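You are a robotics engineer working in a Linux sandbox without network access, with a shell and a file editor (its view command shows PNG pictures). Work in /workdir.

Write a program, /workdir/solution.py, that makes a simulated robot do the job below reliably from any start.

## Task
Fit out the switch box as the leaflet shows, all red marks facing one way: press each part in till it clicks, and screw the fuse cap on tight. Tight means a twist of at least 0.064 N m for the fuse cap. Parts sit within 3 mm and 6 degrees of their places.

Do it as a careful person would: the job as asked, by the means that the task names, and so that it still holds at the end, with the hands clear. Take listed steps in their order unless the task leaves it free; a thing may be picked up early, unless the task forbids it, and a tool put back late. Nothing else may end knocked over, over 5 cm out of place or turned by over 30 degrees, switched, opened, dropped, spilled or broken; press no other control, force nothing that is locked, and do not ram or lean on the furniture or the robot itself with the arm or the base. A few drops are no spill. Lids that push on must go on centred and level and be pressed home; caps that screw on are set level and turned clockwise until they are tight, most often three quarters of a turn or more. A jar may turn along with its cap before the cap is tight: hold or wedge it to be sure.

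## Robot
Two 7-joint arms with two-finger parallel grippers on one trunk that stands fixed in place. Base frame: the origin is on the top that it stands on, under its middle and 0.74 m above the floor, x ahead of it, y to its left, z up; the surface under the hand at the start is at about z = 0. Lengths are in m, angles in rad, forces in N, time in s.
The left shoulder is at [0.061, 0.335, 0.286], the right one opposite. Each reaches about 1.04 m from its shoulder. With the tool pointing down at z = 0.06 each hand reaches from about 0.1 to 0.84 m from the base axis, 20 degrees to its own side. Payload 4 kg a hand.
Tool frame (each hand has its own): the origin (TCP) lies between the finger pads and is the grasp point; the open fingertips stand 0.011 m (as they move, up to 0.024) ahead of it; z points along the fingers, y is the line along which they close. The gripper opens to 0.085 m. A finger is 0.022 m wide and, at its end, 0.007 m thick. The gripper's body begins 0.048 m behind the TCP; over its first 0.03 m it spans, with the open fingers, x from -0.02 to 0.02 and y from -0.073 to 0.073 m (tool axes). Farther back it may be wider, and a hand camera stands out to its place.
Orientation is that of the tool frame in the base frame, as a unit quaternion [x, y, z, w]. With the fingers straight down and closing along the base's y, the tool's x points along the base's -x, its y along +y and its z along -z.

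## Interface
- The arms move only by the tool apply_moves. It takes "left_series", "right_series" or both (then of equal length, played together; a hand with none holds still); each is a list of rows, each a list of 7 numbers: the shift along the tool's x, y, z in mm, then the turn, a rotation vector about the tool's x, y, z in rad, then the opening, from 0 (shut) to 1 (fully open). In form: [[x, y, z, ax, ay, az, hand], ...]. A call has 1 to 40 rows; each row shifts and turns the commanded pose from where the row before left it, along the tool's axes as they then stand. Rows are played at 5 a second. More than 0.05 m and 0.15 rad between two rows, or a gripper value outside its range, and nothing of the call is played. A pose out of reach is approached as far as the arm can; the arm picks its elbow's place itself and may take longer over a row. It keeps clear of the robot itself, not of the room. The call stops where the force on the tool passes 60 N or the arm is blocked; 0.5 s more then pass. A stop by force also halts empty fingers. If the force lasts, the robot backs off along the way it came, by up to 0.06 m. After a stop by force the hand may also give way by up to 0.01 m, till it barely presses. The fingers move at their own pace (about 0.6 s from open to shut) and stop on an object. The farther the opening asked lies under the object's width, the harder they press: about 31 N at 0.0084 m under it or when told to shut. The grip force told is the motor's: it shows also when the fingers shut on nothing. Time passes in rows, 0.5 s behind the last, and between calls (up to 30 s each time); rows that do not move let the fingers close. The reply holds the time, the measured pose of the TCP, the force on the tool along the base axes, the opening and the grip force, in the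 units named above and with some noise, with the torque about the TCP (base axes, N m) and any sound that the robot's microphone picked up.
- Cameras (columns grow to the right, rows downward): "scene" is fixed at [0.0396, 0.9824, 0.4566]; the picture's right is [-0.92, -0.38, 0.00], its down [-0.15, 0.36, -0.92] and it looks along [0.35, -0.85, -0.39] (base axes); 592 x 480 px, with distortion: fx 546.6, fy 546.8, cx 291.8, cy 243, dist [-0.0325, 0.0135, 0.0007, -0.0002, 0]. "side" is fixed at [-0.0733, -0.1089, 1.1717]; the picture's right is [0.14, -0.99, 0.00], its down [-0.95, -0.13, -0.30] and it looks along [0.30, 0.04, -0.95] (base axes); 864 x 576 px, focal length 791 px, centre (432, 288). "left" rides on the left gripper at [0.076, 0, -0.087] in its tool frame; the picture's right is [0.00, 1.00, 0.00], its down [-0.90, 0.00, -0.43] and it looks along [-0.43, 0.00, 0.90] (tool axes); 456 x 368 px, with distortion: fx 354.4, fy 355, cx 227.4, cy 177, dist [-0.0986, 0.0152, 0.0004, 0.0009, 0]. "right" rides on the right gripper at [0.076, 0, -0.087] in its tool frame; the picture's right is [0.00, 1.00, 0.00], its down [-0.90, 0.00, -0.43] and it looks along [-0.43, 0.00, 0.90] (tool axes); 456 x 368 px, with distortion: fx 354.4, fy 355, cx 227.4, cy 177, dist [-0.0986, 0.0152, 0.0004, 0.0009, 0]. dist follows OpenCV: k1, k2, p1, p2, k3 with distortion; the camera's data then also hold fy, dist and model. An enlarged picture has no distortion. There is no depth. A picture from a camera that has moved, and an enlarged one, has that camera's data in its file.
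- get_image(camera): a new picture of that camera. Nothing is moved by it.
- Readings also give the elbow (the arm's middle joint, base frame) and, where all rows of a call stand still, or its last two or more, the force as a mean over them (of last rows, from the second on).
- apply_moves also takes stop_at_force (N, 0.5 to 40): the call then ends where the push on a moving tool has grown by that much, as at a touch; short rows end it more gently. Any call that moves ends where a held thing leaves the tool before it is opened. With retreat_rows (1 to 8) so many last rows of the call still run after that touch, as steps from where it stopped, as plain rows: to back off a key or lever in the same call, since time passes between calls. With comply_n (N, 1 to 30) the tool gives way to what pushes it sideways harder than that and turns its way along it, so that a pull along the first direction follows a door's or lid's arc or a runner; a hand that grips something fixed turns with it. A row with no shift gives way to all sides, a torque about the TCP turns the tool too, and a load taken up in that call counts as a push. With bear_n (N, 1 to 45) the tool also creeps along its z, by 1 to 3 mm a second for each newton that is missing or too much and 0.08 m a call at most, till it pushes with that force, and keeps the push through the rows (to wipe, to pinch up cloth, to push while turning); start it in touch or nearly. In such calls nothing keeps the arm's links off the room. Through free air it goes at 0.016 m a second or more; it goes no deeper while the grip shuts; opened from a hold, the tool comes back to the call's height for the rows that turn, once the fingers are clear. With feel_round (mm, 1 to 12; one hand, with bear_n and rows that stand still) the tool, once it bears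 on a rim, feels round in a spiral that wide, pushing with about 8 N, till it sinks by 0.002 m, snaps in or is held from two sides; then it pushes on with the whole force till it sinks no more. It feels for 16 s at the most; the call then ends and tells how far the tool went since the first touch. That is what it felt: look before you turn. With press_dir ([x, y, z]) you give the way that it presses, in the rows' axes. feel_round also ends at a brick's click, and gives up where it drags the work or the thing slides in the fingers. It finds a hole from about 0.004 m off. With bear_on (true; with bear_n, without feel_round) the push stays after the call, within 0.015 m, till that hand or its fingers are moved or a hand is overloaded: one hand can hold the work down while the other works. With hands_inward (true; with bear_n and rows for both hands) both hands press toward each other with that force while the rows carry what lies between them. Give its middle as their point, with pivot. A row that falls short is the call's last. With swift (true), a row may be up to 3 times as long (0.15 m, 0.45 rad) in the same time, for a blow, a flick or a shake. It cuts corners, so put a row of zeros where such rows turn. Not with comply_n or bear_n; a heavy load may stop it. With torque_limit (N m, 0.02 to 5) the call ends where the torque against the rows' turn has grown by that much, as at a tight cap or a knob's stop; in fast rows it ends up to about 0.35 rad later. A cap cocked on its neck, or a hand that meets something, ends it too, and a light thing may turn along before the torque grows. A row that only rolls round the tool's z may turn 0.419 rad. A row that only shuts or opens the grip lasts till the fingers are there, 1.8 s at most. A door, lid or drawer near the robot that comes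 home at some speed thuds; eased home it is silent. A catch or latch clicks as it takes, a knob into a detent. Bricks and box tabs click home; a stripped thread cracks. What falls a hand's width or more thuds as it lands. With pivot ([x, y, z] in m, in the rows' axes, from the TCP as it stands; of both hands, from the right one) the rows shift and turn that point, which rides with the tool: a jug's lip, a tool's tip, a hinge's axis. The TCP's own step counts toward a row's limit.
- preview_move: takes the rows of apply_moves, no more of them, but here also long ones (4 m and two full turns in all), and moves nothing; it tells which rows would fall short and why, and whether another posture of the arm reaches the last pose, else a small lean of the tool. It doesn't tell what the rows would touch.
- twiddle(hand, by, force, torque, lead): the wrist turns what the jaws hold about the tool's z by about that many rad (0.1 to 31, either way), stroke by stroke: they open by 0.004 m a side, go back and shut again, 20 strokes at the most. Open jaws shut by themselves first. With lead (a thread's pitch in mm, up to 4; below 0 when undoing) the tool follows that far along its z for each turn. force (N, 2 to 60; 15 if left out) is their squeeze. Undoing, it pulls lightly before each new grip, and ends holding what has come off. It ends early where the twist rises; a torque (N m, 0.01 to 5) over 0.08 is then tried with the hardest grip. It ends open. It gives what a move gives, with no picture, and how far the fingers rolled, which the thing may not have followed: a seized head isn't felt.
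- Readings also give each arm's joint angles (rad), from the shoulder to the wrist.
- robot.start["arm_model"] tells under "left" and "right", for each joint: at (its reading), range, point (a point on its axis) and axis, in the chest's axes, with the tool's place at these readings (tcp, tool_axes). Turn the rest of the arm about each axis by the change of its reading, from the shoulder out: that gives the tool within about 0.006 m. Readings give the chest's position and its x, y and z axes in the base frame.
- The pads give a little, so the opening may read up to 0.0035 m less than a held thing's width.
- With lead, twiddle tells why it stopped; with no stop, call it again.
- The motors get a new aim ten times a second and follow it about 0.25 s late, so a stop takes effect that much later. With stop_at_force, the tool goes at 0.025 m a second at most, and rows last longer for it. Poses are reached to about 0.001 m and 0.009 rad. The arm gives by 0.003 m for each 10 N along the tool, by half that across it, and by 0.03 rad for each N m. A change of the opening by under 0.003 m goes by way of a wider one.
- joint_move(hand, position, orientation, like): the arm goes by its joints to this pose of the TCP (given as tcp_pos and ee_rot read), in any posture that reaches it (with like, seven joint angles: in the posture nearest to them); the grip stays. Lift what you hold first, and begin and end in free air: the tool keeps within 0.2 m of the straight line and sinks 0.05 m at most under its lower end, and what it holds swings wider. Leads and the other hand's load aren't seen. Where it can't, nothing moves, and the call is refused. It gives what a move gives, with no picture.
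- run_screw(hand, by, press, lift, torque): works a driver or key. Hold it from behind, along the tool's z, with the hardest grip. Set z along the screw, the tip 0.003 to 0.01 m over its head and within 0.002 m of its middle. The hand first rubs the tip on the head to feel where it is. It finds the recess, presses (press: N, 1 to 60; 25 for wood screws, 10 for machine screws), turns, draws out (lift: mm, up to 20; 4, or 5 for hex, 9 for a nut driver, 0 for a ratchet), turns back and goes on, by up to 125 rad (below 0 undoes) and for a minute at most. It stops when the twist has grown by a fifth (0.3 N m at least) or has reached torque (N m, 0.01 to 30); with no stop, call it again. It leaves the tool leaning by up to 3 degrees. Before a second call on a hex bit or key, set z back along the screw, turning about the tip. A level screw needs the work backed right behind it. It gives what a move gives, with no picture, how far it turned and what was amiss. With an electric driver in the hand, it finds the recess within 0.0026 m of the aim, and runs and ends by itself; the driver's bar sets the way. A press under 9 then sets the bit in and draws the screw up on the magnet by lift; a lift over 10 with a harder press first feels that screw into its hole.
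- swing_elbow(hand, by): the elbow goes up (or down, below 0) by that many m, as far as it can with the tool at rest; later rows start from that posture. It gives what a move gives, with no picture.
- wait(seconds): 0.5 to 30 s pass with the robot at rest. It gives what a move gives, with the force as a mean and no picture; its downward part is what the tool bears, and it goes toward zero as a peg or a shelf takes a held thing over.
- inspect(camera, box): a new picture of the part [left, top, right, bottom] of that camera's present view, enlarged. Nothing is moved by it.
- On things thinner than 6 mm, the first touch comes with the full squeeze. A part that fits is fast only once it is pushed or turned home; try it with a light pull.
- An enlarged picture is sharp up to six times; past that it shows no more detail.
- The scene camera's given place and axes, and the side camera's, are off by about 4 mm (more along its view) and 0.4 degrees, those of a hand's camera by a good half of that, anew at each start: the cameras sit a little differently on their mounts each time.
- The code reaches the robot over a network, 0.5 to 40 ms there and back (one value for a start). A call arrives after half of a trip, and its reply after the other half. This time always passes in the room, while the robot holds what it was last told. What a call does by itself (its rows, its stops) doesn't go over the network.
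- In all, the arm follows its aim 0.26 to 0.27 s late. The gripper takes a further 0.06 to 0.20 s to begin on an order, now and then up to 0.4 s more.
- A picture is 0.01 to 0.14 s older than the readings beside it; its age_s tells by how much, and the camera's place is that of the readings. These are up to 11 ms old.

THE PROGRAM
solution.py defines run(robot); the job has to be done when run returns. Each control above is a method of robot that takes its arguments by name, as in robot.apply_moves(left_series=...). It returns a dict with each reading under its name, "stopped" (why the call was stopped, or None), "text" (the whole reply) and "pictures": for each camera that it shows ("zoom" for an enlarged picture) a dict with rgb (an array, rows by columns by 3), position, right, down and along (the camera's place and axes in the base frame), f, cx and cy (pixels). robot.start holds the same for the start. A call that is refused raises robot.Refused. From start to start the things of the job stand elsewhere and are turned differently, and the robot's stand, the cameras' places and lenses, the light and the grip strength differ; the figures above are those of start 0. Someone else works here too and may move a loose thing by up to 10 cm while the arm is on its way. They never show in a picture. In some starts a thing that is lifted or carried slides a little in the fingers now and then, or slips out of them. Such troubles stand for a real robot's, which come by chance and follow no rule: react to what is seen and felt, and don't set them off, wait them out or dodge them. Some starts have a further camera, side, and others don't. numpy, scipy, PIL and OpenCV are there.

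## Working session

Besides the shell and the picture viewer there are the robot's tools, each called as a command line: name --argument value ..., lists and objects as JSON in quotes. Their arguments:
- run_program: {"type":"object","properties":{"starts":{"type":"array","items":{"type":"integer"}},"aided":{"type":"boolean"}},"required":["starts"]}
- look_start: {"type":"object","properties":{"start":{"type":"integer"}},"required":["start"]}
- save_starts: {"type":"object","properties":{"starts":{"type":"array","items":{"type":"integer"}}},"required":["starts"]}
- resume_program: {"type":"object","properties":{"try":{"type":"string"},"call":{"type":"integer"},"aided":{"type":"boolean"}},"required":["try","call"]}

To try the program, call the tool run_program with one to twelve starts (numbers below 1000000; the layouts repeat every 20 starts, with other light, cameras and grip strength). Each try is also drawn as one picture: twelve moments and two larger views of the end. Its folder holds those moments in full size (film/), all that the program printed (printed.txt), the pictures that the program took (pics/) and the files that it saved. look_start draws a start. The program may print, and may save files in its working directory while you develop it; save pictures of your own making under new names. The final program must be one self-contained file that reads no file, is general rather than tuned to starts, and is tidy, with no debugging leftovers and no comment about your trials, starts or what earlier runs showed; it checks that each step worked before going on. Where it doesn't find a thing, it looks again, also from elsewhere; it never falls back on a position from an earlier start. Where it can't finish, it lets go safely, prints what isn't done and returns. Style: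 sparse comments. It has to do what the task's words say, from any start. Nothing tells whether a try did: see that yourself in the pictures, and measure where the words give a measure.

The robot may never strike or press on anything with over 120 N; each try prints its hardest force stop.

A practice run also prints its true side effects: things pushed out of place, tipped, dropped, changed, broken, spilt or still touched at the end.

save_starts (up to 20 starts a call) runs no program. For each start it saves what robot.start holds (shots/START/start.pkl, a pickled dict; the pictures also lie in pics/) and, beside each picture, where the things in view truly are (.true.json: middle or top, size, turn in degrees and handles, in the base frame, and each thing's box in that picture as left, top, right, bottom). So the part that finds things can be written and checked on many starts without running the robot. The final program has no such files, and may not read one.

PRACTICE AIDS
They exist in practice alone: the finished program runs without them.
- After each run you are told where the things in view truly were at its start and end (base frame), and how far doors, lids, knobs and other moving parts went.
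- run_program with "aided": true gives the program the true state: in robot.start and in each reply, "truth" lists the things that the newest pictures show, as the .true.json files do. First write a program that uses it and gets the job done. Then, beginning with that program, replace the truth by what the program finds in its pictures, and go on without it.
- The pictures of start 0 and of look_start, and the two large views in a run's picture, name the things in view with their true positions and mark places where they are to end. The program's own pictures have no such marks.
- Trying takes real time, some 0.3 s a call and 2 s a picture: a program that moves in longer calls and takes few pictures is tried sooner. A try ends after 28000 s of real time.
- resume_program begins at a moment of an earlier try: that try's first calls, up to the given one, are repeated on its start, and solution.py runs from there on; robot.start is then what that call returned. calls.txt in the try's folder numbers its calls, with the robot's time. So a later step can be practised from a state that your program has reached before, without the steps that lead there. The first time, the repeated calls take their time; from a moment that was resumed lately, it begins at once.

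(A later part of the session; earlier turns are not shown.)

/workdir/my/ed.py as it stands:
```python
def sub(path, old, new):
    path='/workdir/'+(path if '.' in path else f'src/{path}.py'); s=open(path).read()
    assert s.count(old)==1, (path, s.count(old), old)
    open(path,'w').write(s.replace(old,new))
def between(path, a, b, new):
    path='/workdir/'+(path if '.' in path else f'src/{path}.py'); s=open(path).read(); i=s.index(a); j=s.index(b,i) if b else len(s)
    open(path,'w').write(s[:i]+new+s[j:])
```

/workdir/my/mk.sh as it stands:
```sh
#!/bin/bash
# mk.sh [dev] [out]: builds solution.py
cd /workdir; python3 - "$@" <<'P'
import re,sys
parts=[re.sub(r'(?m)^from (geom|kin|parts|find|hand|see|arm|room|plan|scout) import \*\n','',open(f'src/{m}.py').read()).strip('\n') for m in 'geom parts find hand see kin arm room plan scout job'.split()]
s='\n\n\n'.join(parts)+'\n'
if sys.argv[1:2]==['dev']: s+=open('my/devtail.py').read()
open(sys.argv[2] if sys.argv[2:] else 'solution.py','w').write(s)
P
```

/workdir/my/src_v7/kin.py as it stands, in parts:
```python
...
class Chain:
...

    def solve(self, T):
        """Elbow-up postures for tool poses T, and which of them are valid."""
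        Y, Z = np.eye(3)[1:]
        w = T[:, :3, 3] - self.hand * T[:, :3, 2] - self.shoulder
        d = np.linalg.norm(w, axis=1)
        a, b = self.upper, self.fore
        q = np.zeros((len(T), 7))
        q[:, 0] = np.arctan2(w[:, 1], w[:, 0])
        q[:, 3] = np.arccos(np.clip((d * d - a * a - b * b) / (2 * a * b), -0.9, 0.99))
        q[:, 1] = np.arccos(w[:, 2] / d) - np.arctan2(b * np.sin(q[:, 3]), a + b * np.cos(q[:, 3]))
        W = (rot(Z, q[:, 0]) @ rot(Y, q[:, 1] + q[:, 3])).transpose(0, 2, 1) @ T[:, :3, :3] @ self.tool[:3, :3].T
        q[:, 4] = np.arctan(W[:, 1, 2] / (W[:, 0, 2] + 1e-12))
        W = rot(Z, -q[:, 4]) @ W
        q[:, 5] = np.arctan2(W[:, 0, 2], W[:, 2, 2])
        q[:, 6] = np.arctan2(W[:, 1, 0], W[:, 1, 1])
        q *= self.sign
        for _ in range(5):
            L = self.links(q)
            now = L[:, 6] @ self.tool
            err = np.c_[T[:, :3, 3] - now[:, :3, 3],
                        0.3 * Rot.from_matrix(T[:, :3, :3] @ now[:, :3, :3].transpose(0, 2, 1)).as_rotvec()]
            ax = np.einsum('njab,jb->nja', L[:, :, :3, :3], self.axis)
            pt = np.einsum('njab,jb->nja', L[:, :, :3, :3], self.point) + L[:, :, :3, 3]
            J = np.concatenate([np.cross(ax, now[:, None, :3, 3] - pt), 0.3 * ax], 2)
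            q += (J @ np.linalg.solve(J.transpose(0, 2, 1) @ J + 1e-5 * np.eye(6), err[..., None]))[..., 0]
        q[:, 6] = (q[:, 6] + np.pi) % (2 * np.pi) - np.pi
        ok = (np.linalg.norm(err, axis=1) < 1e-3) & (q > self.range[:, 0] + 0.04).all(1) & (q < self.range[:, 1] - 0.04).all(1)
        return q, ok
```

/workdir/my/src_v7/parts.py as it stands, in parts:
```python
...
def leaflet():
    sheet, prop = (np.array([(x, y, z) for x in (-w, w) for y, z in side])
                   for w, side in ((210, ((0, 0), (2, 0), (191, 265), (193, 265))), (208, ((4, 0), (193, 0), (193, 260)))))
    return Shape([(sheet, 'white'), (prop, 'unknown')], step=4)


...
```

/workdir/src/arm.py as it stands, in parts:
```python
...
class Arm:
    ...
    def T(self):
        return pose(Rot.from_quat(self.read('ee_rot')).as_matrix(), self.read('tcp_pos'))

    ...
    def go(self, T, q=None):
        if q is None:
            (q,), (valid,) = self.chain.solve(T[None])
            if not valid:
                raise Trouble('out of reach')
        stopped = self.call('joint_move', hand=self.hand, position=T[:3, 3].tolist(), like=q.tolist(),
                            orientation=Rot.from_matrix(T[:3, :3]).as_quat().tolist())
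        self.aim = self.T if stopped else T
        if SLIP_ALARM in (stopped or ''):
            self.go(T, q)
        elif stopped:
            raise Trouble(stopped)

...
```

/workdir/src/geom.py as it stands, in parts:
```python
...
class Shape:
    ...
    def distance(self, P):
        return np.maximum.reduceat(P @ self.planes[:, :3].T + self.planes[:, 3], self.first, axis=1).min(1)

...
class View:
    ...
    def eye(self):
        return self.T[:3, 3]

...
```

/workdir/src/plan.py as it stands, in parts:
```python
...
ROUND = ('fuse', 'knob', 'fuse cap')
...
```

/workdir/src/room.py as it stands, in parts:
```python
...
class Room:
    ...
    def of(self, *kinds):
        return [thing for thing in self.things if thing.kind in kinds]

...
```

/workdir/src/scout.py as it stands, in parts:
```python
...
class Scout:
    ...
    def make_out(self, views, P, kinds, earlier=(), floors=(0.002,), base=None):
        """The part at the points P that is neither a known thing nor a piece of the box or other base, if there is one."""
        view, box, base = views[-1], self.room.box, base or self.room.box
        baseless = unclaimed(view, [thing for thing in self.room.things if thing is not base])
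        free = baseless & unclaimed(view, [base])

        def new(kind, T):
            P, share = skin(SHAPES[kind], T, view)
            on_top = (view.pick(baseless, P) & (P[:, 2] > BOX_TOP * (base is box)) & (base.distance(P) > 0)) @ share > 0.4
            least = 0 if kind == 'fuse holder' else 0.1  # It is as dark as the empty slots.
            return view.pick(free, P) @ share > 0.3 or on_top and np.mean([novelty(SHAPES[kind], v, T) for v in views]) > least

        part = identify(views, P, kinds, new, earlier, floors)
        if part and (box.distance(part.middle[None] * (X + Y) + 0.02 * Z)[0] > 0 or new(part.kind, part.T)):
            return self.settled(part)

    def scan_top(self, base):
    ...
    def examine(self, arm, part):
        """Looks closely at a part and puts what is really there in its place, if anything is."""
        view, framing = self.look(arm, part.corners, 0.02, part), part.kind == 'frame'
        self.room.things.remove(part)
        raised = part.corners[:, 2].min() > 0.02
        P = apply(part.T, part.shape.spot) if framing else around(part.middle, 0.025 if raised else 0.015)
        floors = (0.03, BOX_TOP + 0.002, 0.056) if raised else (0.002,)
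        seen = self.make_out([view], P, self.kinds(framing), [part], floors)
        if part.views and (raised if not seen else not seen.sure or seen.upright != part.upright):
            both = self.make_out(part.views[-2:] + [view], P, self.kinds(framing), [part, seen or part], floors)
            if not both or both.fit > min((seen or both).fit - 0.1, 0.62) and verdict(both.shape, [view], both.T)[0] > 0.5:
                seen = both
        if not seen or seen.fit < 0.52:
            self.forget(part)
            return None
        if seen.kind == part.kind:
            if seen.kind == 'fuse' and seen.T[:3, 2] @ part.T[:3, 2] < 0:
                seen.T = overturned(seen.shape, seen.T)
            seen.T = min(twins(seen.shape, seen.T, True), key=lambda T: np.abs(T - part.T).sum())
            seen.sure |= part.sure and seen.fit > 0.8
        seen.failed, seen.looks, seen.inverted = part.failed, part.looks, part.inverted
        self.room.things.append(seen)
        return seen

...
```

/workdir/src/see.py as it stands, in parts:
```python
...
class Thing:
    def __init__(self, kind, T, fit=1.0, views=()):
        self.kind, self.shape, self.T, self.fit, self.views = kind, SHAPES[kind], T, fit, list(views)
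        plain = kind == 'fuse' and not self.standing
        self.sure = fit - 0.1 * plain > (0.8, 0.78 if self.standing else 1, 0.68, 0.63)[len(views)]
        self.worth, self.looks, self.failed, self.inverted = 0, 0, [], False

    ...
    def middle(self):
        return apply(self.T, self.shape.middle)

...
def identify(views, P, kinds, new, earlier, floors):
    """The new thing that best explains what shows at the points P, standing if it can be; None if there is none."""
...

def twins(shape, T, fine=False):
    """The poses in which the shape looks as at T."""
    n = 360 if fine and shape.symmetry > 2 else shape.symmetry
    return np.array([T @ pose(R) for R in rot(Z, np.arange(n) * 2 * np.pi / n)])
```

```bash
cd /workdir/my; cp -r ../src src_v8; python3 - <<'E'
from ed import *
sub('kin', """    def solve(self, T):
        \"\"\"Elbow-up postures for tool poses T, and which of them are valid.\"\"\"
        Y, Z = np.eye(3)[1:]
""", """    def solve(self, T, margin=0.04):
        \"\"\"Elbow-up postures for tool poses T, and which of them keep the margin from the joints' limits.\"\"\"
""")
sub('kin', "(q > self.range[:, 0] + 0.04).all(1) & (q < self.range[:, 1] - 0.04).all(1)", "(q > self.range[:, 0] + margin).all(1) & (q < self.range[:, 1] - margin).all(1)")
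sub('arm', "(q,), (valid,) = self.chain.solve(T[None])", "(q,), (valid,) = self.chain.solve(T[None], 0.01)")
sub('see', "plain = kind == 'fuse' and not self.standing", "plain = kind == 'fuse' and abs(T[2, 2]) < 0.7")
sub('see', """def twins(shape, T, fine=False):
    \"\"\"The poses in which the shape looks as at T.\"\"\"
    n = 360 if fine and shape.symmetry > 2 else shape.symmetry
""", """def twins(shape, T, rounded=False):
    \"\"\"The poses in which the shape looks as at T.\"\"\"
    n = 360 if rounded else shape.symmetry
""")
sub('scout', """            seen.T = min(twins(seen.shape, seen.T, True), key=lambda T: np.abs(T - part.T).sum())
            seen.sure |= part.sure and seen.fit > 0.8
""", """            rounded = seen.kind in ROUND and (seen.kind != 'knob' or seen.T[2, 2] < 0.9)
            seen.T = min(twins(seen.shape, seen.T, rounded), key=lambda T: np.abs(T - part.T).sum())
            seen.sure |= part.sure and seen.fit > 0.8 and seen.T[:3, 2] @ part.T[:3, 2] > 0.9
""")
sub('scout', """        part = identify(views, P, kinds, new, earlier, floors)
        if part and (box""", """        part = identify(views, P, kinds, new, earlier, floors)
        if not part or any(leaflet.distance(part.middle[None])[0] < 0.018 for leaflet in self.room.of('leaflet')):
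            return None
        if (box""")
sub('scout', "if (box.distance(part.middle[None] * (X + Y) + 0.02 * Z)[0] > 0 or new(part.kind, part.T)):", "if box.distance(part.middle[None] * (X + Y) + 0.02 * Z)[0] > 0 or new(part.kind, part.T):")
E
cd ..; grep -n "twins(" src/*.py; cat src/geom.py
```

```text
src/job.py:32:        goals = twins(SHAPES[step.kind], self.place(step))
src/scout.py:292:            seen.T = min(twins(seen.shape, seen.T, rounded), key=lambda T: np.abs(T - part.T).sum())
src/see.py:143:def twins(shape, T, rounded=False):
import collections
import contextlib
import functools
import itertools

import cv2
import numpy as np
from scipy.sparse.csgraph import dijkstra
from scipy.spatial import ConvexHull, cKDTree
from scipy.spatial.transform import Rotation as Rot

MM = 0.001
X, Y, Z = np.eye(3)

# Mean and spread of log brightness, log red/blue and log green/magenta on faces that look up.
PAINTS = {
    'wood': (4.58, 0.51, 0.012, 0.45, 0.11, 0.025),
    'blue': (4.45, -0.55, -0.06, 0.45, 0.14, 0.025),
    'white': (5.3, 0.03, 0.01, 0.22, 0.06, 0.025),
    'cream': (5.25, 0.24, 0.07, 0.22, 0.06, 0.025),
    'grey': (4.93, -0.05, -0.01, 0.24, 0.06, 0.025),
    'lead': (4.68, -0.05, -0.01, 0.3, 0.06, 0.025),
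    'steel': (4.9, -0.01, 0, 0.4, 0.09, 0.025),
    'black': (3.8, -0.02, -0.01, 0.5, 0.16, 0.03),
    'hole': (3.6, 0.1, 0.03, 0.4, 0.35, 0.08),
    'red': (4.55, 1.0, -0.47, 0.35, 0.42, 0.15),
    'green': (4.5, -0.2, 0.72, 0.35, 0.15, 0.2),
    'yellow': (4.68, 1.22, 0.46, 0.3, 0.25, 0.12),
    'brass': (4.55, 0.92, 0.27, 0.6, 0.3, 0.1),
    'brown': (4.3, 0.58, -0.05, 0.36, 0.2, 0.025),
    'slate': (4.57, -0.17, 0.01, 0.27, 0.08, 0.02),
    'unknown': (0, 0, 0, 0.1, 0.1, 0.1),
}
# The colour of the box's top, by which the cameras are balanced.
BOX_COLOUR = (81, 90, 98)
PAINT = {name: 2 * i for i, name in enumerate(PAINTS)}
# How much it counts that a light paint shows darker than it is, as in the hand's shadow.
SHADE = 0.65


def colour_table():
    """For each colour, how surely it is each paint, on a flat and on a steep face, and not the table or a tray."""
    rgb = np.indices((64,) * 3, np.float32).reshape(3, -1).T * 4 + 2
    tone = np.log(rgb + 12) @ np.float32([[1 / 3, 1, -0.5], [1 / 3, 0, 1], [1 / 3, -1, -0.5]])
    table = np.empty((len(rgb), 2 * len(PAINTS)), np.float32)
    for k, (model, steep) in enumerate(itertools.product(np.float32(list(PAINTS.values())), (0, 1))):
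        mean, spread = model[:3] * (1 - steep * np.float32([0.14, 0.3, 0.3])), np.hypot(model[3:], steep * np.float32([0.25, 0.3, 0.04]))
        off = (tone - mean) / spread
        off[:, 0] *= np.where((off[:, 0] < 0) & (mean[0] > 4.5) & (k > 3), SHADE, 1)
        table[:, k] = np.exp(-0.5 * np.square(off).sum(1))
    ground = table[:, PAINT['wood']] + table[:, PAINT['blue']]
    for k, near in enumerate(table.T):
        near /= near + 0.03 + ground * (k > 3)
    return table


LIKENESS = colour_table()
PAINT_BYTES, NEUTRAL = np.uint8(255 * LIKENESS), 89


def unit(v):
    return v / (np.linalg.norm(v, axis=-1, keepdims=True) + 1e-12)


def rot(axis, angle):
    return Rot.from_rotvec(np.multiply.outer(angle, axis)).as_matrix()


def rotvec(R):
    return Rot.from_matrix(R).as_rotvec()


def pose(R=None, p=(0, 0, 0)):
    T = np.eye(4)
    T[:3, 3] = p
    if R is not None:
        T[:3, :3] = R
    return T


def inv(T):
    return np.linalg.inv(T)


def apply(T, P):
    return P @ T[:3, :3].T + T[:3, 3]


def shifted(T, d):
    return pose(T[:3, :3], T[:3, 3] + d)


def ring(r, n=24):
    a = np.arange(n) * 2 * np.pi / n
    return r * np.c_[np.cos(a), np.sin(a)]


def rect(w, l):
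    return np.array([[w, l], [-w, l], [-w, -l], [w, -l]]) / 2


def level(outline, z, at=(0, 0)):
    return np.c_[outline + at, np.full(len(outline), z)]


def block(w, l, z0, z1, at=(0, 0), r=0):
    if not r:
        return np.r_[level(rect(w, l), z0, at), level(rect(w, l), z1, at)]
    ball = np.concatenate([level(ring(r * np.cos(a), 12), r * np.sin(a)) for a in np.radians(np.arange(-90, 91, 30))])
    return (block(w - 2 * r, l - 2 * r, z0 + r, z1 - r, at)[:, None] + ball).reshape(-1, 3)


def lathe(*profile, at=(0, 0), n=24):
    return np.concatenate([level(ring(r, n), z, at) for r, z in profile])


class Shape:
    """Convex solids and flat marks, given in mm as (points, paint), sampled along edges and faces."""

    def __init__(self, solids, marks=(), step=1.0, symmetry=1):
        self.solids, self.marks, self.symmetry = list(solids), list(marks), symmetry
        edges, faces, planes = [], [], []
        rng = np.random.default_rng(0)

        def add_edge(a, b, left, right, crease):
            n = max(1, round(np.linalg.norm(b - a) / step))
            points = a + np.outer((np.arange(n) + 0.5) / n, b - a)
            edges.append(np.c_[points, np.tile([*unit(b - a), *left, *right, crease, np.linalg.norm(b - a) / n], (n, 1))])

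        for points, paint in solids:
            hull = ConvexHull(points)
            normal = hull.equations[:, :3]
            planes.append(np.unique(hull.equations.round(6), axis=0) * [1, 1, 1, MM])
            bend = np.einsum('nd,nkd->nk', normal, normal[hull.neighbors])
            for i, k in np.argwhere((bend < 0.9999) & (hull.neighbors > np.arange(len(bend))[:, None])):
                add_edge(*points[np.delete(hull.simplices[i], k)], normal[i], normal[hull.neighbors[i, k]], bend[i, k] < 0.6)
            tri = points[hull.simplices]
            area = np.linalg.norm(np.cross(tri[:, 1] - tri[:, 0], tri[:, 2] - tri[:, 0]), axis=1) / 2
            n = int(area.sum() / (3 * step) ** 2) + 1
            pick = np.searchsorted(np.cumsum(area), (np.arange(n) + 0.5) / n * area.sum())
            spots = np.einsum('nk,nkd->nd', rng.dirichlet([1, 1, 1], n), tri[pick])
            faces.append(np.c_[spots, normal[pick], np.tile([area.sum() / n, PAINT[paint]], (n, 1))])
        faces = np.concatenate(faces)
        for outline, paint in marks:
            ahead, middle = np.roll(outline, -1, axis=0), outline.mean(0)
            up = np.cross(outline - middle, ahead - middle).sum(0) / 2
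            area, up = np.linalg.norm(up), unit(up)
            for a, b in zip(outline, ahead):
                add_edge(a, b, up, up, True)
            faces = faces[(np.abs((faces[:, :3] - middle) @ up) > 0.6)
                          | (np.cross(ahead - outline, faces[:, None, :3] - outline) @ up < 0).any(1)]
            spots = np.concatenate([middle + k * (outline[::len(outline) // 4] - middle) for k in (0.25, 0.55)]) + 0.3 * up
            weight = max(area, min(4 * area, 200)) / len(spots)
            faces = np.r_[faces, np.c_[spots, np.tile([*up, weight, PAINT[paint]], (len(spots), 1))]]
        edges = np.concatenate(edges)
        self.point, self.tangent, self.side = edges[:, :3] * MM, edges[:, 3:6], edges[:, 6:12].reshape(-1, 2, 3)
        self.crease, self.length = edges[:, 12] > 0, edges[:, 13]
        self.spot, self.normal, self.area, self.paint = faces[:, :3] * MM, faces[:, 3:6], faces[:, 6], faces[:, 7].astype(int)
        self.planes, self.first = np.concatenate(planes), np.cumsum([0] + [len(p) for p in planes[:-1]])
        corners = np.concatenate([s[0] for s in solids]) * MM
        self.corners = corners[ConvexHull(corners).vertices]
        self.middle = (corners.min(0) + corners.max(0)) / 2
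        self.radius = np.linalg.norm(self.corners - self.middle, axis=1).max()
        cloud = np.r_[corners, self.point, self.spot]
        self.cloud = cloud[np.unique((cloud / (3 * step * MM)).round(), axis=0, return_index=True)[1]]
        self.templates = {}

    def hides(self, P, eye, margin=-0.15 * MM):
        d = P @ self.planes[:, :3].T + self.planes[:, 3] - margin
        rate = self.planes[:, :3] @ eye + self.planes[:, 3] - margin - d
        t = -d / np.where(np.abs(rate) < 1e-9, 1e-9, rate)
        enter = np.maximum.reduceat(np.where(rate <= -1e-9, t, 0), self.first, axis=1)
        leave = np.minimum.reduceat(np.where(rate <= -1e-9, 1, t), self.first, axis=1)
        return (np.maximum(enter, 0) < np.minimum(leave, 1)).any(1)

    def distance(self, P):
        return np.maximum.reduceat(P @ self.planes[:, :3].T + self.planes[:, 3], self.first, axis=1).min(1)

    def edges_seen(self, eye):
        facing = np.einsum('nkd,nd->nk', self.side, unit(eye - self.point))
        front = (facing > 0).sum(1)
        i = np.flatnonzero((front == 1) | (front == 2) & self.crease & (facing.min(1) > 0.08))
        return i[~self.hides(self.point[i], eye)]

    def spots_seen(self, eye):
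        facing = np.einsum('nd,nd->n', self.normal, unit(eye - self.spot))
        i = np.flatnonzero(facing > 0.15)
        i = i[~self.hides(self.spot[i], eye)]
        return i, self.area[i] * facing[i]


class View:
    """One undistorted picture with the pose of its camera."""

    def __init__(self, picture, mount=np.eye(4), gain=np.ones(3)):
        axes = Rot.from_matrix(np.c_[picture['right'], picture['down'], picture['along']]).as_matrix()
        self.given, self.raw = pose(axes, picture['position']), picture['rgb']
        self.f, self.centre = picture['f'], np.array([picture['cx'], picture['cy']]) - 0.5
        self.size = np.array(self.raw.shape[1::-1])
        self.open = np.ones(self.raw.shape[:2], np.uint8)
        self.blockers, self.accounted = [], np.zeros((2, *self.open.shape), np.uint8)
        self.correct(mount, gain)

    def correct(self, mount, gain):
        """Allows for the camera's place on its mount and for its colour cast."""
        self.T = self.given @ mount
        self.rgb = cv2.GaussianBlur(np.minimum(self.raw * gain, 255 * min(*gain, 1)).astype(np.float32), (0, 0), 0.8)
        self.colour = (self.rgb.astype(np.int32) >> 2) @ np.int32([4096, 64, 1])
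        View.evidence.cache_clear()

    @property
    def eye(self):
        return self.T[:3, 3]

    def project(self, P):
        c = (P - self.eye) @ self.T[:3, :3]
        return c[..., :2] / np.maximum(c[..., 2:], 1e-3) * self.f + self.centre

    def ground(self, uv, z):
        d = np.concatenate([(uv - self.centre) / self.f, np.ones_like(uv[..., :1])], -1) @ self.T[:3, :3].T
        return self.eye + d * (z - self.eye[2]) / np.minimum(d[..., 2:], -1e-3)

    def scale(self, p):
        return self.f / ((p - self.eye) @ self.T[:3, 2])

    def shows(self, P, border=3):
        uv, rays = self.project(P), unit(P - self.eye)
        ok = ((uv > border) & (uv < self.size - 1 - border)).all(1)
        for shape, T, margin in self.blockers:
            middle = apply(T, shape.middle)
            near = ok & (np.linalg.norm(np.cross(rays, middle - self.eye), axis=1) < shape.radius + margin)
            if near.any():
                ok[near] = ~shape.hides(apply(inv(T), P[near]), apply(inv(T), self.eye), margin)
        return ok

    def outline(self, shape, T):
        """Indices, places, pixels and pixel normals of the shape's visible edge samples."""
        i = shape.edges_seen(apply(inv(T), self.eye))
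        i = i[self.shows(apply(T, shape.point[i]))]
        P = apply(T, shape.point[i])
        uv = self.project(P)
        t = self.project(P + 1e-4 * shape.tangent[i] @ T[:3, :3].T) - uv
        seen = np.linalg.norm(t, axis=1) / (1e-4 * self.scale(P)) * shape.length[i]
        return i, P, uv, unit(t[:, ::-1] * [1, -1]), seen

    def draw(self, pieces, T):
        paints = np.zeros_like(self.open)
        for points, paint in sorted(pieces, key=lambda piece: piece[0][:, 2].max()):
            uv = self.project(apply(T, points * MM)).clip(-5000, 5000).round().astype(np.int32)
            cv2.fillConvexPoly(paints, cv2.convexHull(uv), PAINT[paint])
        return paints

    def cover(self, shape, T, grow=0):
        return cv2.dilate(self.draw(shape.solids, T), np.ones((2 * grow + 1,) * 2)) > 0

    def account_for(self, shape, T):
        """Notes the edges and paints that a known thing explains, so that they are no evidence of another."""
        paints, (_, P, uv, _, _) = self.draw(shape.solids + shape.marks, T), self.outline(shape, T)
        for pixel, scale in zip(uv.round().astype(int).tolist(), self.scale(P)):
            cv2.circle(self.accounted[0], pixel, int(0.0016 * scale) + 1, 1, -1)
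        self.accounted[1] |= (paints > 0) & (np.maximum(LIKENESS[self.colour, paints], LIKENESS[self.colour, paints + 1]) > 0.7)

    def pick(self, image, P):
        u, v = np.moveaxis(np.clip(self.project(P) + 1.5, 0, self.size + 1).astype(int), -1, 0)
        return np.pad(image, 1)[v, u]

    @functools.lru_cache(4)
    def evidence(self):
        """Maps at four scales that speak for edges by direction and for paints by slope."""
        dx, dy = (cv2.Sobel(self.rgb, -1, 1 - a, a) / 4 for a in (0, 1))
        xx, yy, xy = (dx * dx).sum(2), (dy * dy).sum(2), (dx * dy).sum(2)
        strength = np.clip((np.sqrt(xx + yy) / (np.linalg.norm(self.rgb, axis=2) + 40) - 0.025) / 0.1, 0, 1)
        turn = np.arctan2(2 * xy, xx - yy)[..., None] - np.arange(8, dtype=np.float32) * np.pi / 4
        m, maps = np.dstack([np.uint8(255 * strength[..., None] * np.maximum(np.cos(turn), 0) ** 2), PAINT_BYTES[self.colour]]), []
        for layers, accounted in zip((m[..., :8], m[..., 8:]), self.accounted > 0):
            layers[accounted] = np.minimum(layers[accounted], NEUTRAL)
        m[self.open == 0] = NEUTRAL
        for _ in range(4):
            maps.append(np.pad(cv2.GaussianBlur(m, (3, 3), 0.6), ((1, 1), (1, 1), (0, 0)), constant_values=NEUTRAL))
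            m[..., :8] = cv2.dilate(m[..., :8].copy(), np.ones((3, 3)))
            m = cv2.resize(m, None, fx=0.5, fy=0.5)
        return maps


def sample(image, uv):
    uv = uv.astype(np.float32)
    return cv2.remap(image, uv[..., 0], uv[..., 1], cv2.INTER_LINEAR, borderMode=cv2.BORDER_REPLICATE)


def find_edges(view, uv, normal, reach):
    """Offset in pixels to the likeliest edge along each normal, and its contrast."""
    n = int(reach) + 3
    steps = np.arange(-n - 1, n + 2)
    line = uv[:, None] + steps[:, None] * normal[:, None]
    aside = 1.2 * normal[:, None, ::-1] * [1, -1]
    profile = (sample(view.rgb, line) + sample(view.rgb, line + aside) + sample(view.rgb, line - aside)) / 3
    slope = np.linalg.norm(profile[:, 2:] - profile[:, :-2], axis=2)
    contrast = slope / (np.linalg.norm(profile[:, 1:-1], axis=2) + 40)
    a, b, c = slope[:, :-2], slope[:, 1:-1], slope[:, 2:]
    worth = np.where((b >= a) & (b > c), np.sqrt(np.minimum(contrast[:, 1:-1], 0.25)), 0)
    k = np.argmax(worth * np.exp(-(steps[2:-2] / reach) ** 2), axis=1)
    rows = np.arange(len(uv))
    a, b, c = a[rows, k], b[rows, k], c[rows, k]
    return steps[2:-2][k] + (a - c) / np.minimum(2 * (a - 2 * b + c), -1e-6), worth[rows, k] ** 2


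def edge_terms(view, shape, T, reach):
    """Edge misses in m, their weights, and their slopes by a shift and a turn of the shape about its middle."""
    i, P, uv, normal, seen = view.outline(shape, T)
    if not len(i):
        return i, P, np.zeros((0, 3)), np.zeros(0), np.zeros(0), seen
    scale = view.scale(P)
    miss, contrast = find_edges(view, uv, normal, max(reach * scale.mean(), 1.5))
    pull = np.c_[normal, -np.einsum('nd,nd->n', normal, uv - view.centre) / view.f] @ view.T[:3, :3].T
    return i, P, pull, miss / scale, np.clip((contrast - 0.012) / 0.04, 0, 1), seen


def nudge(T, d, about):
    R = Rot.from_rotvec(d[3:]).as_matrix()
    return pose(R, about + d[:3] - R @ about) @ T


def refine(shape, views, T, slack, reaches=(3, 2, 1.2, 0.7, 0.5), axes=np.eye(3)):
    """Fits the pose to the pictures' edges; slack is the leeway for shifts and turns along the given axes."""
    start, frame = T, np.kron(np.eye(2), axes)
    prior = frame @ np.diag(1 / np.square(slack)) @ frame.T
    for reach in np.array(reaches) * MM:
        middle = apply(T, shape.middle)
        _, P, pull, miss, sure, seen = (np.concatenate(v) for v in zip(*(edge_terms(v, shape, T, reach) for v in views)))
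        J = np.c_[pull, np.cross(P - middle, pull)]
        off = np.r_[middle - apply(start, shape.middle), rotvec(T[:3, :3] @ start[:3, :3].T)]
        d = np.zeros(6)
        for width in (1, 0.5, 0.35):
            w = sure * seen / (1 + ((miss - J @ d) / (width * reach)) ** 2) ** 2 / (1.5 * reach) ** 2
            d = np.linalg.solve(J.T * w @ J + prior, J.T * w @ miss - prior @ off)
        T = nudge(T, d, middle)
    return T


def support(shape, views, T, within=0.6 * MM):
    """Share of the visible outline that lies on edges in the pictures, and the visible length in mm."""
    found = total = 0
    for view in views:
        i, P, _, miss, sure, seen = edge_terms(view, shape, T, within)
        if len(i):
            found += (sure * seen)[np.abs(miss) < max(within, 1 / view.scale(P).mean())].sum()
            total += seen.sum()
    return found / max(total, 1), total


def calibrate(shape, views, T, slack):
    """Fits the camera's place on its mount together with the pose of one thing seen from several sides."""
    mount, prior = np.eye(4), np.diag(1 / np.square([*slack, 0.004, 0.004, 0.004, 0.007, 0.007, 0.007]))
    off = np.zeros(12)
    for reach in np.array([5, 4, 3, 2, 1.5, 1, 0.7, 0.7]) * MM:
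        middle, rows = apply(T, shape.middle), []
        for view in views:
            view.T = view.given @ mount
            _, P, pull, miss, sure, seen = edge_terms(view, shape, T, reach)
            R = view.T[:3, :3]
            rows.append((np.c_[pull, np.cross(P - middle, pull), -pull @ R, -np.cross(P - view.eye, pull) @ R], miss, sure * seen))
        J, miss, sure = (np.concatenate(v) for v in zip(*rows))
        d = np.zeros(12)
        for width in (1, 0.5, 0.35):
            w = sure / (1 + ((miss - J @ d) / (width * reach)) ** 2) ** 2 / (1.5 * reach) ** 2
            d = np.linalg.solve(J.T * w @ J + prior, J.T * w @ miss - prior @ off)
        off += d
        T, mount = nudge(T, d[:6], middle), mount @ nudge(np.eye(4), d[6:], np.zeros(3))
    for view in views:
        view.T = view.given @ mount
    return T, mount


def top_colour(shape, views, T):
    """The colour in which the pictures show the plain top of the shape."""
    P = apply(T, shape.spot[(shape.normal[:, 2] > 0.9) & (shape.paint == PAINT[shape.solids[0][1]])])
    return np.median(np.concatenate([sample(view.raw, view.project(P[view.shows(P)])[None])[0] for view in views]), axis=0)
```

```bash
cd /workdir; my/mk.sh dev; python3 -c "import solution"; cd my; export OMP_NUM_THREADS=1 OPENBLAS_NUM_THREADS=1; timeout 300 python3 t20.py 2>&1 | tail -5
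```

```text
    adaptor: r c1.5 lean8 tilt3
19 4 s homes [[0.24, 0.52], [0.29, -0.45]] 
    narrow switch: l c2.0 lean16 tilt16
    fuse cap: r c2.4 lean8 tilt8
    stroke right 2.0 xdir 113 q6 1.02
```

run_program --starts '[1020,1021,1023,1024,1025,1026,1028,1029,1030,1031,1032,1034]' --aided true

```text
start 1020: the program ran to its end; ended at 1362 s after 716 calls; force stops 0; side effects: none; picture: runs/035_start1020/film.png
truly, at the start (base frame, m): cartridge fuse middle [0.272, -0.378, 0.02], turned -89.0 degrees; switch box middle [0.361, -0.03, 0.021], turned -92.0 degrees; pilot lamp module middle [0.623, 0.242, 0.017], turned 92.0 degrees; narrow switch module middle [0.43, 0.408, 0.021], turned 12.0 degrees; three-pin socket module middle [0.401, 0.334, 0.019], turned 92.0 degrees; fan regulator module middle [0.306, 0.366, 0.025], turned -153.0 degrees; fuse holder module middle [0.491, 0.362, 0.022], turned -151.0 degrees; narrow switch module middle [0.257, 0.23, 0.021], turned -179.0 degrees; two-pin socket module middle [0.307, 0.522, 0.015], turned -49.0 degrees; wide switch module middle [0.196, -0.036, 0.017], turned -30.0 degrees; trim frame middle [0.38, -0.271, 0.016], turned -89.0 degrees; trim frame middle [0.465, -0.27, 0.016], turned -89.0 degrees; regulator knob middle [0.425, -0.544, 0.009], turned 38.0 degrees; fuse cap middle [0.298, -0.439, 0.014], turned -72.0 degrees; three-pin adaptor middle [0.153, 0.09, 0.024], turned -30.0 degrees; plug-in night lamp middle [0.224, -0.288, 0.026], turned -93.0 degrees
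truly, at the end (base frame, m): cartridge fuse middle [0.314, 0.033, 0.053], turned -73.0 degrees; switch box middle [0.361, -0.03, 0.021], turned -92.0 degrees; pilot lamp module middle [0.398, 0.031, 0.041], turned -92.0 degrees; narrow switch module middle [0.312, 0.009, 0.041], turned -91.0 degrees; three-pin socket module middle [0.395, -0.032, 0.039], turned -92.0 degrees; fan regulator module middle [0.393, -0.082, 0.045], turned -92.0 degrees; fuse holder module middle [0.314, 0.034, 0.043], turned 88.0 degrees; narrow switch module middle [0.396, 0.006, 0.041], turned -91.0 degrees; two-pin socket module middle [0.311, -0.029, 0.039], turned -92.0 degrees; wide switch module middle [0.309, -0.079, 0.041], turned -92.0 degrees; trim frame middle [0.395, -0.032, 0.047], turned -92.0 degrees; trim frame middle [0.311, -0.029, 0.047], turned 87.0 degrees; regulator knob middle [0.425, -0.544, 0.009], turned 38.0 degrees; fuse cap middle [0.298, -0.439, 0.014], turned -72.0 degrees; three-pin adaptor middle [0.153, 0.09, 0.024], turned -30.0 degrees; plug-in night lamp middle [0.224, -0.288, 0.026], turned -93.0 degrees
Trying again: the narrow switch slipped out of the fingers.
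Trying again: the narrow switch slipped out of the fingers.
Trying again: the frame slipped out of the fingers.
Trying again: the fuse slipped out of the fingers.
Trying again: no fuse was found.
Trying again: no fuse was found.
 717 1362.2 CRASH Traceback (most recent call last):
  File "solution.py", line 2106, in run
    try: (resumed if robot.start['t'] > 1 else _run)(REC)
         ~~~~~~~~~~~~~~~~~~~~~~~~~~~~~~~~~~~~~~~~~~~^^^^^
  File "solution.py", line 1973, in run
    stage()
    ~~~~~^^
  File "solution.py", line 1952, in work
    self.persist(self.fit)
    ~~~~~~~~~~~~^^^^^^^^^^
  File "solution.py", line 1941, in persist
    if action(*arguments) is not False:
       ~~~~~~^^^^^^^^^^^^
  File "solution.py", line 2013, in g
    r = f(*a, **k)
  File "solution.py", line 2013, in g
    r = f(*a, **k)
  File "solution.py", line 1912, in fit
    arm = self.fetch(self.todo[0])
  File "solution.py", line 1785, in fetch
    part = self.choose(step.kind)
  File "solution.py", line 1771, in choose
    self.scout.seek(kind)
    ~~~~~~~~~~~~~~~^^^^^^
  File "solution.py", line 2013, in g
    r = f(*a, **k)
  File "solution.py", line 1669, in seek
    self.look_on()
    ~~~~~~~~~~~~^^
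  File "solution.py", line 1646, in look_on
    self.examine(arm, part)
    ~~~~~~~~~~~~^^^^^^^^^^^
  File "solution.py", line 2013, in g
    r = f(*a, **k)
  File "solution.py", line 1602, in examine
    view, framing = self.look(arm, part.corners, 0.02, part), part.kind == 'frame'
                    ~~~~~~~~~^^^^^^^^^^^^^^^^^^^^^^^^^^^^^^^
  File "solution.py", line 1363, in look
    view = arm.picture(P, pad)
  File "solution.py", line 970, in picture
    return View(self.robot.inspect(camera=self.hand, box=[int(v) for v in (*low, *high)])['pictures']['zoom'], self.mount, self.gain)
                ~~~~~~~~~~~~~~~~~~^^^^^^^^^^^^^^^^^^^^^^^^^^^^^^^^^^^^^^^^^^^^^^^^^^^^^^^
  File "solution.py", line 1989, in call
    if s.t > STASH.get('progress', 0) + LIMIT: raise TimeUp
                                               ^^^^^^^^^^^^
<run_path>.TimeUp

 717 1362.2 end cpu 195 rss 571 /workdir/runs/035_start1020

start 1021: the program ran to its end; ended at 1746 s after 965 calls; force stops 0; side effects: none; picture: runs/035_start1021/film.png
truly, at the start (base frame, m): cartridge fuse middle [0.276, -0.285, 0.02], turned -90.0 degrees; switch box middle [0.41, 0.077, 0.021], turned -88.0 degrees; pilot lamp module middle [0.159, 0.128, 0.017], turned 142.0 degrees; narrow switch module middle [0.363, 0.309, 0.021], turned -44.0 degrees; three-pin socket module middle [0.492, 0.41, 0.019], turned 94.0 degrees; fan regulator module middle [0.387, 0.463, 0.025], turned -136.0 degrees; fuse holder module middle [0.453, 0.486, 0.022], turned -151.0 degrees; narrow switch module middle [0.227, 0.398, 0.021], turned -173.0 degrees; two-pin socket module middle [0.251, 0.286, 0.019], turned -1.0 degrees; wide switch module middle [0.268, 0.108, 0.017], turned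 -138.0 degrees; trim frame middle [0.386, -0.18, 0.016], turned -90.0 degrees; trim frame middle [0.471, -0.18, 0.016], turned -90.0 degrees; regulator knob middle [0.374, -0.424, 0.009], turned -173.0 degrees; fuse cap middle [0.624, -0.372, 0.01], turned 44.0 degrees; three-pin adaptor middle [0.146, -0.009, 0.024], turned 14.0 degrees; plug-in night lamp middle [0.266, -0.171, 0.029], turned -180.0 degrees
truly, at the end (base frame, m): cartridge fuse middle [0.359, 0.137, 0.052], turned -104.0 degrees; switch box middle [0.41, 0.077, 0.021], turned -88.0 degrees; pilot lamp module middle [0.442, 0.14, 0.041], turned 92.0 degrees; narrow switch module middle [0.443, 0.115, 0.041], turned -88.0 degrees; three-pin socket module middle [0.444, 0.078, 0.039], turned -88.0 degrees; fan regulator module middle [0.446, 0.028, 0.045], turned -88.0 degrees; fuse holder module middle [0.358, 0.137, 0.042], turned 92.0 degrees; narrow switch module middle [0.359, 0.112, 0.041], turned -88.0 degrees; two-pin socket module middle [0.36, 0.075, 0.039], turned 92.0 degrees; wide switch module middle [0.362, 0.025, 0.041], turned -88.0 degrees; trim frame middle [0.36, 0.075, 0.047], turned -88.0 degrees; trim frame middle [0.444, 0.078, 0.047], turned -89.0 degrees; regulator knob middle [0.446, 0.028, 0.063], turned -89.0 degrees; fuse cap middle [0.358, 0.137, 0.064], turned 145.0 degrees; three-pin adaptor middle [0.444, 0.078, 0.063], turned -88.0 degrees; plug-in night lamp middle [0.36, 0.075, 0.07], turned -88.0 degrees
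Trying again: the narrow switch slipped out of the fingers.
Trying again: the fuse holder slipped out of the fingers.
Trying again: the two-pin socket slipped out of the fingers.
Trying again: the frame slipped out of the fingers.
Trying again: the fuse slipped out of the fingers.
Trying again: the fuse did not come up in the grip.
Trying again: the adaptor slipped out of the fingers.
Trying again: the adaptor slipped out of the fingers.
Trying again: the night lamp slipped out of the fingers.
The switch box is fitted out.
 965 1745.7 end cpu 225 rss 575 /workdir/runs/035_start1021

start 1023: the program did not end by itself; ended at 714 s after 420 calls; force stops 0; side effects: none; picture: runs/035_start1023/film.png
truly, at the start (base frame, m): switch box middle [0.406, 0.041, 0.021], turned -91.0 degrees; pilot lamp module middle [0.18, 0.069, 0.017], turned -50.0 degrees; narrow switch module middle [0.267, 0.026, 0.017], turned -56.0 degrees; three-pin socket module middle [0.472, 0.37, 0.019], turned 42.0 degrees; fan regulator module middle [0.237, 0.552, 0.021], turned -156.0 degrees; fuse holder module middle [0.449, 0.193, 0.022], turned 111.0 degrees; narrow switch module middle [0.423, 0.294, 0.021], turned -42.0 degrees; two-pin socket module middle [0.24, 0.399, 0.019], turned 75.0 degrees; wide switch module middle [0.352, 0.38, 0.021], turned 117.0 degrees; trim frame middle [0.386, -0.23, 0.016], turned -90.0 degrees; trim frame middle [0.471, -0.23, 0.016], turned -90.0 degrees; regulator knob middle [0.597, -0.407, 0.009], turned 50.0 degrees; fuse cap middle [0.246, -0.475, 0.01], turned 0.0 degrees; three-pin adaptor middle [0.301, -0.135, 0.029], turned 17.0 degrees; plug-in night lamp middle [0.231, -0.186, 0.035], turned 14.0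 degrees; blue parts tray middle [0.371, -0.27, 0.012], turned -90.0 degrees
truly, at the end (base frame, m): cartridge fuse middle [0.276, -0.335, 0.02], turned -90.0 degrees; switch box middle [0.406, 0.041, 0.021], turned -91.0 degrees; pilot lamp module middle [0.441, 0.102, 0.041], turned -91.0 degrees; narrow switch module middle [0.441, 0.077, 0.042], turned -91.0 degrees; three-pin socket module middle [0.44, 0.04, 0.039], turned -92.0 degrees; fan regulator module middle [0.439, -0.01, 0.045], turned -91.0 degrees; fuse holder module middle [0.358, 0.104, 0.042], turned 89.0 degrees; narrow switch module middle [0.357, 0.079, 0.041], turned -93.0 degrees; two-pin socket module middle [0.356, 0.042, 0.039], turned 89.0 degrees; wide switch module middle [0.355, -0.008, 0.041], turned -91.0 degrees; trim frame middle [0.44, 0.04, 0.047], turned -92.0 degrees; trim frame middle [0.373, -0.079, 0.041], turned -83.0 degrees; regulator knob middle [0.597, -0.407, 0.009], turned 50.0 degrees; fuse cap middle [0.246, -0.475, 0.01], turned 0.0 degrees; three-pin adaptor middle [0.301, -0.135, 0.029], turned 18.0 degrees; plug-in night lamp middle [0.231, -0.186, 0.035], turned 14.0 degrees
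Trying again: the narrow switch slipped out of the fingers.
Trying again: the two-pin socket slipped out of the fingers.
Trying again: the frame slipped out of the fingers.
Trying again: the frame slipped out of the fingers.

start 1024: the program ran to its end; ended at 1872 s after 926 calls; force stops 0; side effects: none; picture: runs/035_start1024/film.png
truly, at the start (base frame, m): cartridge fuse middle [0.258, -0.355, 0.02], turned -85.0 degrees; switch box middle [0.269, 0.028, 0.021], turned 76.0 degrees; pilot lamp module middle [0.32, 0.357, 0.021], turned -32.0 degrees; narrow switch module middle [0.354, 0.235, 0.021], turned 116.0 degrees; three-pin socket module middle [0.413, 0.326, 0.019], turned 157.0 degrees; fan regulator module middle [0.371, 0.43, 0.025], turned -125.0 degrees; fuse holder module middle [0.24, 0.323, 0.022], turned 38.0 degrees; narrow switch module middle [0.674, 0.299, 0.017], turned 68.0 degrees; two-pin socket module middle [0.464, 0.44, 0.019], turned 124.0 degrees; wide switch module middle [0.471, 0.092, 0.017], turned -142.0 degrees; trim frame middle [0.358, -0.241, 0.016], turned -85.0 degrees; trim frame middle [0.443, -0.234, 0.016], turned -85.0 degrees; regulator knob middle [0.419, -0.36, 0.013], turned 71.0 degrees; fuse cap middle [0.205, -0.156, 0.014], turned 88.0 degrees; three-pin adaptor middle [0.297, -0.404, 0.028], turned 74.0 degrees; plug-in night lamp middle [0.216, -0.396, 0.035], turned 99.0 degrees
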